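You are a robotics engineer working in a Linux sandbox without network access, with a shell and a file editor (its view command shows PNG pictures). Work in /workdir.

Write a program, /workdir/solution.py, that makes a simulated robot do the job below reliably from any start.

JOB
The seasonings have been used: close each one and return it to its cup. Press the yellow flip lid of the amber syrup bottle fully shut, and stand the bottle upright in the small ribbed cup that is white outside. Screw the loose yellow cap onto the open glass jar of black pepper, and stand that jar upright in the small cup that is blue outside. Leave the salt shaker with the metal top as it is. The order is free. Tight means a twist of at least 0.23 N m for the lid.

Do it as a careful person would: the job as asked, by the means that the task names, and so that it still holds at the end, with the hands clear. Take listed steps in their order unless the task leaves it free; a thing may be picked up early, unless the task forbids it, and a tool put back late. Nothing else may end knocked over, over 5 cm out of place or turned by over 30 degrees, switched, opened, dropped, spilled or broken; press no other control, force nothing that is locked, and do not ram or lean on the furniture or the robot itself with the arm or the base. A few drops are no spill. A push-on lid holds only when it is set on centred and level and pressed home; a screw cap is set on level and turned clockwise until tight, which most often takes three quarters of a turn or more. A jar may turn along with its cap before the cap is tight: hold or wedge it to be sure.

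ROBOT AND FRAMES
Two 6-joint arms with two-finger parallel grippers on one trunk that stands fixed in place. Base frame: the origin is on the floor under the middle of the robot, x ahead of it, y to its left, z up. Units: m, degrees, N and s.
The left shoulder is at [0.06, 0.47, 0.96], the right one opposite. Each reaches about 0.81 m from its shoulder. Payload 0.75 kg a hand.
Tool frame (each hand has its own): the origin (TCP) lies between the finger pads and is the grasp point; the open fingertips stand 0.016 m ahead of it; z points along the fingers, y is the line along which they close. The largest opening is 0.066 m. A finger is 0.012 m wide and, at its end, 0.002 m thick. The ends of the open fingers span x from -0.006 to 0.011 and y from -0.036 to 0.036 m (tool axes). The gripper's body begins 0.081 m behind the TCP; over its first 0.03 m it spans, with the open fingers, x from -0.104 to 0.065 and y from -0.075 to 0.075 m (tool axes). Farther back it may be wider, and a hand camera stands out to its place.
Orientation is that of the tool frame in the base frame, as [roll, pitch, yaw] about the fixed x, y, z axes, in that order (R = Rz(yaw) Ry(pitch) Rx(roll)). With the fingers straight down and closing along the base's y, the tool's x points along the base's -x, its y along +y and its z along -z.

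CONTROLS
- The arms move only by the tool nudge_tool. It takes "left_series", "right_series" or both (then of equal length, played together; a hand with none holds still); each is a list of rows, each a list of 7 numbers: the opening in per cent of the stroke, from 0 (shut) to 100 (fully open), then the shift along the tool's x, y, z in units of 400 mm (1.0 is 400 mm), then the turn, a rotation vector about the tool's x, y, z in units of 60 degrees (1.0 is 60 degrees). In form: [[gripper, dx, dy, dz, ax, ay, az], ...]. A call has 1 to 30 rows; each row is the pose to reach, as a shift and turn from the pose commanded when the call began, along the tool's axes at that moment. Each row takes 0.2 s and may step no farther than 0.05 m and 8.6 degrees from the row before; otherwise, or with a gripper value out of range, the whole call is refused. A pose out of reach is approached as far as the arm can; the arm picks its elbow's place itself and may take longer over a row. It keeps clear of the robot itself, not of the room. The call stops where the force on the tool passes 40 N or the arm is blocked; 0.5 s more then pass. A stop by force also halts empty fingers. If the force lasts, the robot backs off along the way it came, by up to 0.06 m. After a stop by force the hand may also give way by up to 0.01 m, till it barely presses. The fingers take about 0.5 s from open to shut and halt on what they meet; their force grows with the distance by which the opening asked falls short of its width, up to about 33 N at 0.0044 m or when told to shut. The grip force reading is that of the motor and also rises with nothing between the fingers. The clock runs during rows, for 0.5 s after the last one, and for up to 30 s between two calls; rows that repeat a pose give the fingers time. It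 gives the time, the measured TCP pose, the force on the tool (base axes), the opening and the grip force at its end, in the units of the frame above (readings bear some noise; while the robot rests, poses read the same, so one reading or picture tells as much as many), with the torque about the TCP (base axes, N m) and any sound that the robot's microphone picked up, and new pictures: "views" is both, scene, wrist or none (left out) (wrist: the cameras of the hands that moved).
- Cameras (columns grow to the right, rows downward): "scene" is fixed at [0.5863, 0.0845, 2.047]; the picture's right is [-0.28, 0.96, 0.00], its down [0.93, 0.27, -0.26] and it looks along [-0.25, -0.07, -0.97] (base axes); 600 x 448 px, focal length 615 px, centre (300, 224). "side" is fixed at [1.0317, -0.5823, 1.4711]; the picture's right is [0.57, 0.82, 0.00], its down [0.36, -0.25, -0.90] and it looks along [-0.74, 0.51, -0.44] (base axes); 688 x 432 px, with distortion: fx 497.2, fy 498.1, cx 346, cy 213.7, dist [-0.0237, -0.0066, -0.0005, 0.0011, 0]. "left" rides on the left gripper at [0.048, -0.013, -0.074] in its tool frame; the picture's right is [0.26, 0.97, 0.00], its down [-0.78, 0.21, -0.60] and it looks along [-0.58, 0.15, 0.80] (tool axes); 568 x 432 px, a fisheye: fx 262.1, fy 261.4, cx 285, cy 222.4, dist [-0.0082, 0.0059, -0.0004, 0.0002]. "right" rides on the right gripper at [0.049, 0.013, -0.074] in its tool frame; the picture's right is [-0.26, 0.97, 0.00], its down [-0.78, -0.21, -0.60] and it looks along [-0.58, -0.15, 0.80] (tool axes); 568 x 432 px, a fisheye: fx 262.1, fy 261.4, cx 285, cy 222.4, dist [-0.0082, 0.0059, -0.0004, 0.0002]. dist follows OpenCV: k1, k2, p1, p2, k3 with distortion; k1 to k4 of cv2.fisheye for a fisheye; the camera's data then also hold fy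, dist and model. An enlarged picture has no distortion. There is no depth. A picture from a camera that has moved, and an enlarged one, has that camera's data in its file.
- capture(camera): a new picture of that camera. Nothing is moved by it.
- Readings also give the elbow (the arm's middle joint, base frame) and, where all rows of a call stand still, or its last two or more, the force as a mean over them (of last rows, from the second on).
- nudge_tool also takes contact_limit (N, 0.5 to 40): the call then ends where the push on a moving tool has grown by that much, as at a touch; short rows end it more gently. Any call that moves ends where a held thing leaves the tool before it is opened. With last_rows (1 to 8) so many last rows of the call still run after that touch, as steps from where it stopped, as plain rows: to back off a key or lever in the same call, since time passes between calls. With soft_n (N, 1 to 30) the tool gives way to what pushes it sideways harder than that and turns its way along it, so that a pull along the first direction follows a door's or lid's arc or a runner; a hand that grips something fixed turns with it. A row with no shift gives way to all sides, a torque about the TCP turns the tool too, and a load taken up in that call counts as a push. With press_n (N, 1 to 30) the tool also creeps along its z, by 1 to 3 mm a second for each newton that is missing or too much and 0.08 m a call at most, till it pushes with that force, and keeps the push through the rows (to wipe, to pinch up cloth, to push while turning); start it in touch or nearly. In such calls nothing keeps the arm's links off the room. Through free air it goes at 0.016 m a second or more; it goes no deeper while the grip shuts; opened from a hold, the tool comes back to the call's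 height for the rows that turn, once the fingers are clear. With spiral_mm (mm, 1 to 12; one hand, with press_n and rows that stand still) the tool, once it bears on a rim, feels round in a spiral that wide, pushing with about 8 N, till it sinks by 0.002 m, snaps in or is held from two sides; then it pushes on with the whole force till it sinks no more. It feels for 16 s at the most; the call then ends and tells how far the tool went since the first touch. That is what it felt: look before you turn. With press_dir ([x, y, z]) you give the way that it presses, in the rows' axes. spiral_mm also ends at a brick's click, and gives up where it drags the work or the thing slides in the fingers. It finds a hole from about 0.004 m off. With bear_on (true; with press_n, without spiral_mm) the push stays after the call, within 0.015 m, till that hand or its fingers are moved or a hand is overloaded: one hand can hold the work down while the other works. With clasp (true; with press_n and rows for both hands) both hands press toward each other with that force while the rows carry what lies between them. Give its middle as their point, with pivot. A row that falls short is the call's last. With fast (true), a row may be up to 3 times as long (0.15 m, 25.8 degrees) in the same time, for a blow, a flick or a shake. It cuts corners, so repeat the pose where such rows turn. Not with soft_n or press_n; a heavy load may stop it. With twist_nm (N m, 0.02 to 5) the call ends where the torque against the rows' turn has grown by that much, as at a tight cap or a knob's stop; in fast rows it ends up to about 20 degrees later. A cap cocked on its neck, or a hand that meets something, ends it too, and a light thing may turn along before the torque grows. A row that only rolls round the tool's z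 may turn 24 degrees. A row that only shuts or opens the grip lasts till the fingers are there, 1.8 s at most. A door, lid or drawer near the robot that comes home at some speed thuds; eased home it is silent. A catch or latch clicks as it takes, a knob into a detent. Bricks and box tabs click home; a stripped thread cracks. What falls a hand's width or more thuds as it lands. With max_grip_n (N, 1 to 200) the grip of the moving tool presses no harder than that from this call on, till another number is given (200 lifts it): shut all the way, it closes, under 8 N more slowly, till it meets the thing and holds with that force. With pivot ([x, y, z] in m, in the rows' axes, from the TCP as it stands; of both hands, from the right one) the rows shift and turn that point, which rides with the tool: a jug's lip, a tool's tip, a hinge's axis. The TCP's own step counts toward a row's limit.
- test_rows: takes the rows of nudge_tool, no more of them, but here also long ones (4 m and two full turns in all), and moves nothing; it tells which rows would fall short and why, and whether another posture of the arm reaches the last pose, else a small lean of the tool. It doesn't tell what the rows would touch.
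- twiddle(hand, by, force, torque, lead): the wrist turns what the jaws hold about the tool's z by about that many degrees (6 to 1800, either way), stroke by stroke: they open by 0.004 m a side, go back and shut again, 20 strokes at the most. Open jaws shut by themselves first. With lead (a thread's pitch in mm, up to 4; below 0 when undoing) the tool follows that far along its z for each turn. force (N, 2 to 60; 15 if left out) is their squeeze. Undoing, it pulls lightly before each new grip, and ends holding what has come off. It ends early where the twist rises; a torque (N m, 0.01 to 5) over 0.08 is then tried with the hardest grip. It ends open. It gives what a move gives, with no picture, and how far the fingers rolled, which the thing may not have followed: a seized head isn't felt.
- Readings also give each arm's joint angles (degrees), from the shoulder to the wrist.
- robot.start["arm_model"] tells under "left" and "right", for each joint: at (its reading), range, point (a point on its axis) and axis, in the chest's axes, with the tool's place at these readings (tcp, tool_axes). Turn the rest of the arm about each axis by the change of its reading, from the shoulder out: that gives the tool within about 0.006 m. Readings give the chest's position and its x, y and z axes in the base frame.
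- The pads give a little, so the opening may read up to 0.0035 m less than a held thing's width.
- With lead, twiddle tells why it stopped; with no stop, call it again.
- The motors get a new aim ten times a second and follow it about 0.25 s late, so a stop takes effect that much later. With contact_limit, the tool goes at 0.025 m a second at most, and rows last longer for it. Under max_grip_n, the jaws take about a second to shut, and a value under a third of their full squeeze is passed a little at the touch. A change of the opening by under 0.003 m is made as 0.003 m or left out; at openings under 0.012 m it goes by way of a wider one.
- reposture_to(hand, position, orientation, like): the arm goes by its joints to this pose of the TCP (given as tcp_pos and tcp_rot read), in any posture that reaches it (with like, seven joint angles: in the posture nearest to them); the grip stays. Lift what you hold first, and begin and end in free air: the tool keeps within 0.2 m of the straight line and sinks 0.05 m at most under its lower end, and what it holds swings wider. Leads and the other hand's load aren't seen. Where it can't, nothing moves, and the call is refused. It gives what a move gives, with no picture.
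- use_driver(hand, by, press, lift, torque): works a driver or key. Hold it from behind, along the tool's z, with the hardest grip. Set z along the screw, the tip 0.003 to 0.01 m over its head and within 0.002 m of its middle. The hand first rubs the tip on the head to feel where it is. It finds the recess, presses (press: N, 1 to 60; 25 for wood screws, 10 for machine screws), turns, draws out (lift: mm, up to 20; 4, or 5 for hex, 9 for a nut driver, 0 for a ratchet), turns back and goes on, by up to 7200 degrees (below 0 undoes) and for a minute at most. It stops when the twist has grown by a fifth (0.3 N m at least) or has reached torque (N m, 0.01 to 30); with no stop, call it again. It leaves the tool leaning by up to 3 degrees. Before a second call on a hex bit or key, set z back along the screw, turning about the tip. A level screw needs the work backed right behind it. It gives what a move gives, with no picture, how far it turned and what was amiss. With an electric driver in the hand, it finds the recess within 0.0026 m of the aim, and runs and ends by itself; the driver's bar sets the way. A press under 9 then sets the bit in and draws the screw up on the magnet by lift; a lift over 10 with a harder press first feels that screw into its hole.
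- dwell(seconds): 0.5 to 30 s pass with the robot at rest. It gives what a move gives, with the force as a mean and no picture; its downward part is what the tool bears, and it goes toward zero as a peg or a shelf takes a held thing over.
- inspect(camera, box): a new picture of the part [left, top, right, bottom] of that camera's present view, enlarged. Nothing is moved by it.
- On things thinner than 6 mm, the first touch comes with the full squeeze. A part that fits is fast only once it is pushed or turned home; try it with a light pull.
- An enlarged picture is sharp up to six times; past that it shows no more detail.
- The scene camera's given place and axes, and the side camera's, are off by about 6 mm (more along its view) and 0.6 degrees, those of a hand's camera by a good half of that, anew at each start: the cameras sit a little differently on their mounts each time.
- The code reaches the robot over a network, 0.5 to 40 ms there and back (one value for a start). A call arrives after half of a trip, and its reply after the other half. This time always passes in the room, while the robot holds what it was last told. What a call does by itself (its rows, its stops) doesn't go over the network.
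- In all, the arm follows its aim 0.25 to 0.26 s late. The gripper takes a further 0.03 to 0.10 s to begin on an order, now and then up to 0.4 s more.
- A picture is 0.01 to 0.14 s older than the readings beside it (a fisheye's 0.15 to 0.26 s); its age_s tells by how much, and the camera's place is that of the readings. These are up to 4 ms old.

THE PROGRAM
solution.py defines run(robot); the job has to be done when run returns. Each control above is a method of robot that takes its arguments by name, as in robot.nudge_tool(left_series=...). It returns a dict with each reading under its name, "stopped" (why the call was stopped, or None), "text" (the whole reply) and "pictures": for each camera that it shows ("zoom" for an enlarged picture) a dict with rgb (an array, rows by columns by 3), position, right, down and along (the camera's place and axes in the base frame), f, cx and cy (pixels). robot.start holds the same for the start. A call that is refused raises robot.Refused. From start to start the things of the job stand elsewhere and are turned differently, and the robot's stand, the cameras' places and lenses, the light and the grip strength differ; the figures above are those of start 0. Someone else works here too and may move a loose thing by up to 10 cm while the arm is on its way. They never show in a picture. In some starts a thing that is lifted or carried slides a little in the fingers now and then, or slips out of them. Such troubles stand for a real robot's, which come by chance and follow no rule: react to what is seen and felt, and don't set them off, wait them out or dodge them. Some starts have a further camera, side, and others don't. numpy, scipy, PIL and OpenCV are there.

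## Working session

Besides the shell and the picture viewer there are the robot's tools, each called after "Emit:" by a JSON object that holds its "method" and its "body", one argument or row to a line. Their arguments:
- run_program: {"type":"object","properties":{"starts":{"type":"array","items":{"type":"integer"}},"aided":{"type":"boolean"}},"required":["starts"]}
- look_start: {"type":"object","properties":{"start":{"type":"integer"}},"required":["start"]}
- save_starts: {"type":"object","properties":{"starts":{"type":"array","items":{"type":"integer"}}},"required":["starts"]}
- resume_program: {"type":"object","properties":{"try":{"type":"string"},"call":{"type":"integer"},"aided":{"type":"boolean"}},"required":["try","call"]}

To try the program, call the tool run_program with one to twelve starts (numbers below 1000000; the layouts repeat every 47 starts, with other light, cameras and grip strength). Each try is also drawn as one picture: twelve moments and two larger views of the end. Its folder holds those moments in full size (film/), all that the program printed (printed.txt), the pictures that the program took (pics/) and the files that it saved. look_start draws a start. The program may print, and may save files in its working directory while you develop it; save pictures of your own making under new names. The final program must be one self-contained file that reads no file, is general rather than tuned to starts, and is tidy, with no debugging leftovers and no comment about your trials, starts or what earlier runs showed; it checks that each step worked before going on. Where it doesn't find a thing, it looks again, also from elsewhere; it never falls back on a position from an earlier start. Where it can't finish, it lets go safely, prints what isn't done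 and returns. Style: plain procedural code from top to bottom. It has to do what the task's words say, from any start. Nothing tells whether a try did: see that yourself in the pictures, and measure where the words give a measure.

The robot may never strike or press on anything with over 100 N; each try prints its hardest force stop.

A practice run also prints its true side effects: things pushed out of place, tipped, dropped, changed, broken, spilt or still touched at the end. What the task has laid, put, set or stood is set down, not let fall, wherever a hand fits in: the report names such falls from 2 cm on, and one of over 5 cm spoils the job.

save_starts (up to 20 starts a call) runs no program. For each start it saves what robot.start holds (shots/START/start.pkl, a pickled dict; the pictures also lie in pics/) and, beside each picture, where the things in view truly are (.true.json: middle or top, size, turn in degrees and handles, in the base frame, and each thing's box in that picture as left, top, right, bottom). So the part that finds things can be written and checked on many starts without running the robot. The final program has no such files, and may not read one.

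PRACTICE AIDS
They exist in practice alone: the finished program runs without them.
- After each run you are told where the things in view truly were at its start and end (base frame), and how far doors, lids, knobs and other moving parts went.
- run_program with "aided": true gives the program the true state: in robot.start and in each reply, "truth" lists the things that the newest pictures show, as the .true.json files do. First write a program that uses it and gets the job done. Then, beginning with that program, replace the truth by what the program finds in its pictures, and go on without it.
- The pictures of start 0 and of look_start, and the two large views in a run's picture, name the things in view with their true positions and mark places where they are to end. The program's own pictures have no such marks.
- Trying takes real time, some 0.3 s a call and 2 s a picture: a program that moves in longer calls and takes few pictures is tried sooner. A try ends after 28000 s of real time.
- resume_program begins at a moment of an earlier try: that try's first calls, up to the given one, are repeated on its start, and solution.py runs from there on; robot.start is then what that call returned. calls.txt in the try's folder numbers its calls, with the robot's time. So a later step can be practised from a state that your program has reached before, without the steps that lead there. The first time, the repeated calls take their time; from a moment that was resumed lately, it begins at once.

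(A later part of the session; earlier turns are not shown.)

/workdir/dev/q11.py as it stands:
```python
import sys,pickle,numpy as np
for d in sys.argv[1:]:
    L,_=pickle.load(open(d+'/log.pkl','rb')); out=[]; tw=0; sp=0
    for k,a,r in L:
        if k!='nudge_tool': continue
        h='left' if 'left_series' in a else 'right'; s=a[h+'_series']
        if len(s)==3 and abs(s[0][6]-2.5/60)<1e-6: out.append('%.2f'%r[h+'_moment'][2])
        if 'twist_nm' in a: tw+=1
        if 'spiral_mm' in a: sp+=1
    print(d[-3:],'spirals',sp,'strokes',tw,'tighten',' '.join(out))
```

Emit:
{"method": "run_program", "body": {
  "starts": [304,305,306,307,308,309,310,311,312,548,314,315]
}}

```text
start 304: the program ran to its end; ended at 414 s after 250 calls; force stops 0; side effects: none; picture: runs/063_start304/film.png
truly, at the start (base frame, m): cane syrup bottle flip lid middle [0.5, 0.024, 1.102], turned to 80.0 degrees (shut 0.0, open 150.0); cane syrup bottle middle [0.506, 0.006, 0.998], turned 19.0 degrees; fat dish top [0.576, -0.256, 0.923], turned -72.0 degrees; spice jar middle [0.407, -0.037, 0.965], turned -22.0 degrees; ramekin top [0.462, 0.385, 0.923], turned -136.0 degrees; ramekin middle [0.462, 0.385, 0.938], turned -136.0 degrees; salt shaker middle [0.5, -0.405, 0.959], turned -90.0 degrees; drippings dish middle [0.576, -0.256, 0.938], turned -72.0 degrees; lid middle [0.5, 0.185, 0.924], turned -90.0 degrees
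truly, at the end (base frame, m): cane syrup bottle flip lid middle [0.577, -0.256, 1.094], turned to -0.0 degrees (shut 0.0, open 150.0); cane syrup bottle middle [0.577, -0.256, 1.006], turned -24.0 degrees; fat dish top [0.576, -0.256, 0.923], turned -72.0 degrees; spice jar middle [0.463, 0.387, 0.973], turned 23.0 degrees; ramekin top [0.462, 0.385, 0.923], turned -136.0 degrees; lid middle [0.463, 0.387, 1.018], turned 32.0 degrees; salt shaker middle [0.5, -0.405, 0.959], turned -90.0 degrees; ramekin middle [0.462, 0.385, 0.938], turned -136.0 degrees; drippings dish middle [0.576, -0.256, 0.938], turned -72.0 degrees
truly, parts that move: cane syrup bottle flip lid turns from 0 (shut) to 150 (open) degrees: 80 at the start, -0 to 80 on the way, -0 at the end; disposer button slides from 0 (shut) to 6 (open) mm: -0 at the start, -0 to -0 on the way, -0 at the end

start 305: the program ran to its end; ended at 355 s after 214 calls; force stops 0; side effects: none; picture: runs/063_start305/film.png
truly, at the start (base frame, m): cane syrup bottle flip lid middle [0.534, -0.064, 1.102], turned to 80.0 degrees (shut 0.0, open 150.0); cane syrup bottle middle [0.551, -0.073, 0.998], turned 63.0 degrees; fat dish top [0.437, -0.287, 0.923], turned -40.0 degrees; spice jar middle [0.379, 0.13, 0.965], turned -35.0 degrees; ramekin top [0.553, 0.247, 0.923], turned 41.0 degrees; salt shaker middle [0.45, -0.436, 0.959], turned -90.0 degrees; drippings dish middle [0.437, -0.287, 0.938], turned -40.0 degrees; ramekin middle [0.553, 0.247, 0.938], turned 41.0 degrees; lid middle [0.45, 0.154, 0.924], turned -90.0 degrees
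truly, at the end (base frame, m): cane syrup bottle flip lid middle [0.438, -0.286, 1.094], turned to -0.0 degrees (shut 0.0, open 150.0); cane syrup bottle middle [0.438, -0.286, 1.006], turned 52.0 degrees; fat dish top [0.437, -0.287, 0.923], turned -40.0 degrees; spice jar middle [0.557, 0.244, 0.973], turned -10.0 degrees; ramekin top [0.553, 0.247, 0.923], turned 41.0 degrees; salt shaker middle [0.45, -0.436, 0.959], turned -90.0 degrees; drippings dish middle [0.437, -0.287, 0.938], turned -40.0 degrees; lid middle [0.557, 0.244, 1.018], turned 119.0 degrees; ramekin middle [0.553, 0.247, 0.938], turned 41.0 degrees
truly, parts that move: cane syrup bottle flip lid turns from 0 (shut) to 150 (open) degrees: 80 at the start, -0 to 80 on the way, -0 at the end

start 306: the program ran to its end; ended at 402 s after 237 calls; force stops 0; side effects: none; picture: runs/063_start306/film.png
truly, at the start (base frame, m): cane syrup bottle flip lid middle [0.479, -0.022, 1.102], turned to 80.0 degrees (shut 0.0, open 150.0); cane syrup bottle middle [0.483, -0.041, 0.998], turned 12.0 degrees; fat dish top [0.609, -0.157, 0.923], turned -105.0 degrees; spice jar middle [0.494, 0.033, 0.965], turned 137.0 degrees; ramekin top [0.435, 0.381, 0.923], turned 140.0 degrees; ramekin middle [0.435, 0.381, 0.938], turned 140.0 degrees; salt shaker middle [0.611, -0.35, 0.959], turned -90.0 degrees
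truly, at the end (base frame, m): cane syrup bottle flip lid middle [0.61, -0.156, 1.094], turned to -0.0 degrees (shut 0.0, open 150.0); cane syrup bottle middle [0.61, -0.155, 1.006], turned -19.0 degrees; fat dish top [0.609, -0.157, 0.923], turned -105.0 degrees; spice jar middle [0.438, 0.38, 0.973], turned 170.0 degrees; ramekin top [0.435, 0.381, 0.923], turned 140.0 degrees; lid middle [0.438, 0.38, 1.018], turned 18.0 degrees; ramekin middle [0.435, 0.381, 0.938], turned 140.0 degrees; salt shaker middle [0.611, -0.35, 0.959], turned -90.0 degrees
truly, parts that move: cane syrup bottle flip lid turns from 0 (shut) to 150 (open) degrees: 80 at the start, -0 to 80 on the way, -0 at the end

start 307: the program ran to its end; ended at 408 s after 254 calls; force stops 0; side effects: none; picture: runs/063_start307/film.png
truly, at the start (base frame, m): cane syrup bottle flip lid middle [0.553, -0.246, 1.102], turned to 80.0 degrees (shut 0.0, open 150.0); cane syrup bottle middle [0.542, -0.231, 0.998], turned -144.0 degrees; fat dish top [0.42, -0.396, 0.923], turned 178.0 degrees; spice jar middle [0.422, -0.04, 0.965], turned 30.0 degrees; ramekin top [0.528, 0.219, 0.923], turned -35.0 degrees; drippings dish middle [0.42, -0.396, 0.938], turned 178.0 degrees; salt shaker middle [0.5, -0.575, 0.959], turned -90.0 degrees; ramekin middle [0.528, 0.219, 0.938], turned -35.0 degrees
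truly, at the end (base frame, m): cane syrup bottle flip lid middle [0.42, -0.393, 1.094], turned to -0.0 degrees (shut 0.0, open 150.0); cane syrup bottle middle [0.42, -0.394, 1.006], turned -159.0 degrees; fat dish top [0.42, -0.396, 0.923], turned 178.0 degrees; spice jar middle [0.53, 0.221, 0.973], turned 29.0 degrees; ramekin top [0.528, 0.219, 0.923], turned -35.0 degrees; drippings dish middle [0.42, -0.396, 0.938], turned 178.0 degrees; salt shaker middle [0.5, -0.575, 0.959], turned -90.0 degrees; lid middle [0.53, 0.221, 1.018], turned 1.0 degrees; ramekin middle [0.528, 0.219, 0.938], turned -35.0 degrees
truly, parts that move: cane syrup bottle flip lid turns from 0 (shut) to 150 (open) degrees: 80 at the start, -0 to 80 on the way, -0 at the end

start 308: the program ran to its end; ended at 449 s after 259 calls; force stops 0; side effects: none; picture: runs/063_start308/film.png
truly, at the start (base frame, m): cane syrup bottle flip lid middle [0.53, -0.056, 1.102], turned to 80.0 degrees (shut 0.0, open 150.0); cane syrup bottle middle [0.523, -0.039, 0.998], turned -157.0 degrees; fat dish top [0.376, -0.175, 0.923], turned -102.0 degrees; spice jar middle [0.397, 0.108, 0.965], turned -121.0 degrees; ramekin top [0.47, 0.29, 0.923], turned -158.0 degrees; salt shaker middle [0.407, -0.4, 0.959], turned -90.0 degrees; ramekin middle [0.47, 0.29, 0.938], turned -158.0 degrees; lid middle [0.407, 0.19, 0.924], turned -90.0 degrees; drippings dish middle [0.376, -0.175, 0.938], turned -102.0 degrees
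truly, at the end (base frame, m): cane syrup bottle flip lid middle [0.375, -0.172, 1.094], turned to -0.0 degrees (shut 0.0, open 150.0); cane syrup bottle middle [0.375, -0.172, 1.006], turned -159.0 degrees; fat dish top [0.376, -0.175, 0.923], turned -102.0 degrees; spice jar middle [0.473, 0.289, 0.973], turned -99.0 degrees; ramekin top [0.47, 0.29, 0.923], turned -158.0 degrees; salt shaker middle [0.407, -0.4, 0.959], turned -90.0 degrees; lid middle [0.473, 0.289, 1.018], turned -62.0 degrees; ramekin middle [0.47, 0.29, 0.938], turned -158.0 degrees; drippings dish middle [0.376, -0.175, 0.938], turned -102.0 degrees
truly, parts that move: cane syrup bottle flip lid turns from 0 (shut) to 150 (open) degrees: 80 at the start, -0 to 80 on the way, -0 at the end

start 309: the program ran to its end; ended at 412 s after 240 calls; force stops 0; side effects: none; picture: runs/063_start309/film.png
truly, at the start (base frame, m): cane syrup bottle flip lid middle [0.504, -0.159, 1.102], turned to 80.0 degrees (shut 0.0, open 150.0); cane syrup bottle middle [0.49, -0.146, 0.998], turned -133.0 degrees; fat dish top [0.347, -0.39, 0.923], turned -60.0 degrees; spice jar middle [0.454, -0.061, 0.965], turned 154.0 degrees; ramekin top [0.41, 0.312, 0.923], turned 129.0 degrees; drippings dish middle [0.347, -0.39, 0.938], turned -60.0 degrees; salt shaker middle [0.45, -0.481, 0.959], turned -90.0 degrees; ramekin middle [0.41, 0.312, 0.938], turned 129.0 degrees
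truly, at the end (base frame, m): cane syrup bottle flip lid middle [0.347, -0.387, 1.094], turned to -0.0 degrees (shut 0.0, open 150.0); cane syrup bottle middle [0.347, -0.387, 1.006], turned -154.0 degrees; spice jar middle [0.41, 0.312, 0.973], turned -162.0 degrees; ramekin top [0.41, 0.312, 0.923], turned 129.0 degrees; lid middle [0.41, 0.312, 1.018], turned 29.0 degrees; salt shaker middle [0.45, -0.481, 0.959], turned -90.0 degrees; drippings dish middle [0.347, -0.39, 0.938], turned -60.0 degrees; ramekin middle [0.41, 0.312, 0.938], turned 129.0 degrees
truly, parts that move: cane syrup bottle flip lid turns from 0 (shut) to 150 (open) degrees: 80 at the start, -0 to 80 on the way, -0 at the end

start 310: the program ran to its end; ended at 359 s after 220 calls; force stops 0; side effects: none; picture: runs/063_start310/film.png
truly, at the start (base frame, m): cane syrup bottle flip lid middle [0.482, -0.074, 1.102], turned to 80.0 degrees (shut 0.0, open 150.0); cane syrup bottle middle [0.476, -0.092, 0.998], turned -19.0 degrees; fat dish top [0.38, -0.329, 0.923], turned 168.0 degrees; spice jar middle [0.332, 0.08, 0.965], turned 37.0 degrees; ramekin top [0.381, 0.198, 0.923], turned 58.0 degrees; drippings dish middle [0.38, -0.329, 0.938], turned 168.0 degrees; salt shaker middle [0.485, -0.4, 0.959], turned -90.0 degrees; ramekin middle [0.381, 0.198, 0.938], turned 58.0 degrees; lid middle [0.485, 0.19, 0.924], turned -90.0 degrees
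truly, at the end (base frame, m): cane syrup bottle flip lid middle [0.38, -0.328, 1.094], turned to -0.0 degrees (shut 0.0, open 150.0); cane syrup bottle middle [0.38, -0.327, 1.006], turned -37.0 degrees; fat dish top [0.38, -0.329, 0.923], turned 168.0 degrees; spice jar middle [0.382, 0.198, 0.973], turned 52.0 degrees; ramekin top [0.381, 0.198, 0.923], turned 58.0 degrees; salt shaker middle [0.485, -0.4, 0.959], turned -90.0 degrees; drippings dish middle [0.38, -0.329, 0.938], turned 168.0 degrees; lid middle [0.382, 0.198, 1.018], turned -30.0 degrees; ramekin middle [0.381, 0.198, 0.938], turned 58.0 degrees
truly, parts that move: cane syrup bottle flip lid turns from 0 (shut) to 150 (open) degrees: 80 at the start, -0 to 80 on the way, -0 at the end

start 311: the program ran to its end; ended at 378 s after 233 calls; force stops 0; side effects: none; picture: runs/063_start311/film.png
truly, at the start (base frame, m): cane syrup bottle flip lid middle [0.508, -0.1, 1.102], turned to 80.0 degrees (shut 0.0, open 150.0); cane syrup bottle middle [0.492, -0.09, 0.998], turned -122.0 degrees; fat dish top [0.526, -0.218, 0.923], turned 111.0 degrees; spice jar middle [0.409, 0.128, 0.965], turned 136.0 degrees; ramekin top [0.567, 0.356, 0.923], turned -154.0 degrees; salt shaker middle [0.5, -0.401, 0.959], turned -90.0 degrees; ramekin middle [0.567, 0.356, 0.938], turned -154.0 degrees; drippings dish middle [0.526, -0.218, 0.938], turned 111.0 degrees; lid middle [0.5, 0.189, 0.924], turned -90.0 degrees
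truly, at the end (base frame, m): cane syrup bottle flip lid middle [0.526, -0.216, 1.094], turned to -0.0 degrees (shut 0.0, open 150.0); cane syrup bottle middle [0.527, -0.217, 1.006], turned -135.0 degrees; fat dish top [0.526, -0.218, 0.923], turned 111.0 degrees; spice jar middle [0.568, 0.355, 0.973], turned 166.0 degrees; ramekin top [0.567, 0.356, 0.923], turned -154.0 degrees; salt shaker middle [0.5, -0.401, 0.959], turned -90.0 degrees; lid middle [0.568, 0.355, 1.018], turned 27.0 degrees; ramekin middle [0.567, 0.356, 0.938], turned -154.0 degrees; drippings dish middle [0.526, -0.218, 0.938], turned 111.0 degrees
truly, parts that move: cane syrup bottle flip lid turns from 0 (shut) to 150 (open) degrees: 80 at the start, -0 to 80 on the way, -0 at the end

start 312: the program ran to its end; ended at 464 s after 278 calls; force stops 0; side effects: none; picture: runs/063_start312/film.png
truly, at the start (base frame, m): cane syrup bottle flip lid middle [0.606, 0.097, 1.102], turned to 80.0 degrees (shut 0.0, open 150.0); cane syrup bottle middle [0.59, 0.086, 0.998], turned -55.0 degrees; fat dish top [0.384, -0.166, 0.923], turned -79.0 degrees; spice jar middle [0.407, 0.28, 0.965], turned -28.0 degrees; ramekin top [0.46, 0.387, 0.923], turned -90.0 degrees; salt shaker middle [0.5, -0.313, 0.959], turned -90.0 degrees; ramekin middle [0.46, 0.387, 0.938], turned -90.0 degrees; lid middle [0.5, 0.277, 0.924], turned -90.0 degrees; drippings dish middle [0.384, -0.166, 0.938], turned -79.0 degrees
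truly, at the end (base frame, m): cane syrup bottle flip lid middle [0.386, -0.165, 1.094], turned to -0.0 degrees (shut 0.0, open 150.0); cane syrup bottle middle [0.386, -0.165, 1.006], turned -81.0 degrees; fat dish top [0.384, -0.166, 0.923], turned -79.0 degrees; spice jar middle [0.46, 0.385, 0.973], turned -11.0 degrees; ramekin top [0.46, 0.387, 0.923], turned -90.0 degrees; lid middle [0.46, 0.385, 1.018], turned 34.0 degrees; ramekin middle [0.46, 0.387, 0.938], turned -90.0 degrees; salt shaker middle [0.5, -0.313, 0.959], turned -90.0 degrees; drippings dish middle [0.384, -0.166, 0.938], turned -79.0 degrees
truly, parts that move: cane syrup bottle flip lid turns from 0 (shut) to 150 (open) degrees: 80 at the start, -0 to 80 on the way, -0 at the end

start 548: the program ran to its end; ended at 404 s after 245 calls; force stops 0; side effects: none; picture: runs/063_start548/film.png
truly, at the start (base frame, m): cane syrup bottle flip lid middle [0.54, 0.002, 1.102], turned to 80.0 degrees (shut 0.0, open 150.0); cane syrup bottle middle [0.521, 0.003, 0.998], turned -92.0 degrees; fat dish top [0.415, -0.102, 0.923], turned 111.0 degrees; spice jar middle [0.31, 0.277, 0.965], turned -163.0 degrees; ramekin top [0.41, 0.496, 0.923], turned -90.0 degrees; lid middle [0.45, 0.386, 0.924], turned -90.0 degrees; salt shaker middle [0.45, -0.204, 0.959], turned -90.0 degrees; ramekin middle [0.41, 0.496, 0.938], turned -90.0 degrees; drippings dish middle [0.415, -0.102, 0.938], turned 111.0 degrees
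truly, at the end (base frame, m): cane syrup bottle flip lid middle [0.417, -0.102, 1.094], turned to -0.0 degrees (shut 0.0, open 150.0); cane syrup bottle middle [0.417, -0.102, 1.006], turned -89.0 degrees; fat dish top [0.415, -0.102, 0.923], turned 111.0 degrees; spice jar middle [0.412, 0.495, 0.973], turned -129.0 degrees; ramekin top [0.41, 0.496, 0.923], turned -90.0 degrees; lid middle [0.412, 0.495, 1.018], turned 50.0 degrees; ramekin middle [0.41, 0.496, 0.938], turned -90.0 degrees; salt shaker middle [0.45, -0.204, 0.959], turned -90.0 degrees; drippings dish middle [0.415, -0.102, 0.938], turned 111.0 degrees
truly, parts that move: cane syrup bottle flip lid turns from 0 (shut) to 150 (open) degrees: 80 at the start, -0 to 80 on the way, -0 at the end

start 314: the program ran to its end; ended at 390 s after 240 calls; force stops 0; side effects: none; picture: runs/063_start314/film.png
truly, at the start (base frame, m): cane syrup bottle flip lid middle [0.408, -0.076, 1.102], turned to 80.0 degrees (shut 0.0, open 150.0); cane syrup bottle middle [0.415, -0.058, 0.998], turned 160.0 degrees; fat dish top [0.387, -0.269, 0.923], turned 1.0 degrees; spice jar middle [0.467, 0.081, 0.965], turned 105.0 degrees; ramekin top [0.412, 0.317, 0.923], turned -155.0 degrees; salt shaker middle [0.391, -0.4, 0.959], turned -90.0 degrees; ramekin middle [0.412, 0.317, 0.938], turned -155.0 degrees; drippings dish middle [0.387, -0.269, 0.938], turned 1.0 degrees; lid middle [0.391, 0.19, 0.924], turned -90.0 degrees
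truly, at the end (base frame, m): cane syrup bottle flip lid middle [0.385, -0.268, 1.094], turned to -0.0 degrees (shut 0.0, open 150.0); cane syrup bottle middle [0.385, -0.269, 1.006], turned 142.0 degrees; fat dish top [0.387, -0.269, 0.923], turned 1.0 degrees; spice jar middle [0.413, 0.317, 0.973], turned 126.0 degrees; ramekin top [0.412, 0.317, 0.923], turned -155.0 degrees; lid middle [0.413, 0.317, 1.018], turned 54.0 degrees; salt shaker middle [0.391, -0.4, 0.959], turned -90.0 degrees; ramekin middle [0.412, 0.317, 0.938], turned -155.0 degrees; drippings dish middle [0.387, -0.269, 0.938], turned 1.0 degrees
truly, parts that move: cane syrup bottle flip lid turns from 0 (shut) to 150 (open) degrees: 80 at the start, -0 to 80 on the way, -0 at the end

start 315: the program ran to its end; ended at 386 s after 241 calls; force stops 0; side effects: none; picture: runs/063_start315/film.png
truly, at the start (base frame, m): cane syrup bottle flip lid middle [0.321, -0.013, 1.102], turned to 80.0 degrees (shut 0.0, open 150.0); cane syrup bottle middle [0.339, -0.008, 0.998], turned 105.0 degrees; fat dish top [0.345, -0.193, 0.923], turned -85.0 degrees; spice jar middle [0.484, 0.091, 0.965], turned -10.0 degrees; ramekin top [0.452, 0.287, 0.923], turned 178.0 degrees; salt shaker middle [0.45, -0.386, 0.959], turned -90.0 degrees; ramekin middle [0.452, 0.287, 0.938], turned 178.0 degrees; drippings dish middle [0.345, -0.193, 0.938], turned -85.0 degrees; lid middle [0.45, 0.204, 0.924], turned -90.0 degrees; disposer button middle [0.628, -0.642, 0.933], slid to -0.0 (shut 0.0, open 0.006); soap spout collar middle [0.634, -0.746, 1.031], turned to 0.0 degrees (shut 0.0, open 60.0)
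truly, at the end (base frame, m): cane syrup bottle flip lid middle [0.344, -0.189, 1.094], turned to -0.0 degrees (shut 0.0, open 150.0); cane syrup bottle middle [0.344, -0.189, 1.006], turned 91.0 degrees; fat dish top [0.344, -0.191, 0.923], turned -85.0 degrees; spice jar middle [0.452, 0.288, 0.973], turned 8.0 degrees; ramekin top [0.452, 0.287, 0.923], turned 178.0 degrees; salt shaker middle [0.45, -0.386, 0.959], turned -90.0 degrees; lid middle [0.452, 0.288, 1.018], turned 78.0 degrees; ramekin middle [0.452, 0.287, 0.938], turned 178.0 degrees; drippings dish middle [0.344, -0.191, 0.938], turned -85.0 degrees; disposer button middle [0.628, -0.642, 0.933], slid to -0.0 (shut 0.0, open 0.006); soap spout collar middle [0.634, -0.746, 1.031], turned to 0.0 degrees (shut 0.0, open 60.0); soap pump middle [0.634, -0.762, 1.053], slid to -0.0 (shut 0.0, open 0.014)
truly, parts that move: cane syrup bottle flip lid turns from 0 (shut) to 150 (open) degrees: 80 at the start, -0 to 80 on the way, -0 at the end; disposer button slides from 0 (shut) to 6 (open) mm: -0 at the start, -0 to -0 on the way, -0 at the end; soap spout collar turns from 0 (shut) to 60 (open) degrees: 0 at the start, 0 to 0 on the way, 0 at the end; soap pump slides from 0 (shut) to 14 (open) mm: -0 at the start, -0 to -0 on the way, -0 at the end
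```

```bash
cd /workdir; cat runs/063*/printed.txt | sort | uniq -c; python dev/q11.py $(ls -d runs/057_* | grep -v 260) 2>&1 | cut -c1-200; cmp solution.py dev/sol_060.py && echo same; grep -n -i "start [0-9]\|trial\|debug\|todo\|earlier run" solution.py
```

```text
118 spirals 0 strokes 3 tighten 0.37 0.34 0.34 0.50
250 spirals 1 strokes 3 tighten 0.37 0.37 0.37 0.45
258 spirals 0 strokes 3 tighten 0.32 0.38 0.33 0.35 0.35 0.46
259 spirals 0 strokes 3 tighten 0.32 0.41 0.49
261 spirals 0 strokes 3 tighten 0.36 0.41 0.41 0.45
262 spirals 0 strokes 3 tighten 0.35 0.44
263 spirals 1 strokes 3 tighten 0.42 0.49
264 spirals 0 strokes 3 tighten 0.31 0.35 0.41 0.45
265 spirals 0 strokes 3 tighten 0.38 0.45
266 spirals 0 strokes 3 tighten 0.30 0.41 0.38 0.41 0.47
267 spirals 1 strokes 3 tighten 0.37 0.42 0.50
same
```

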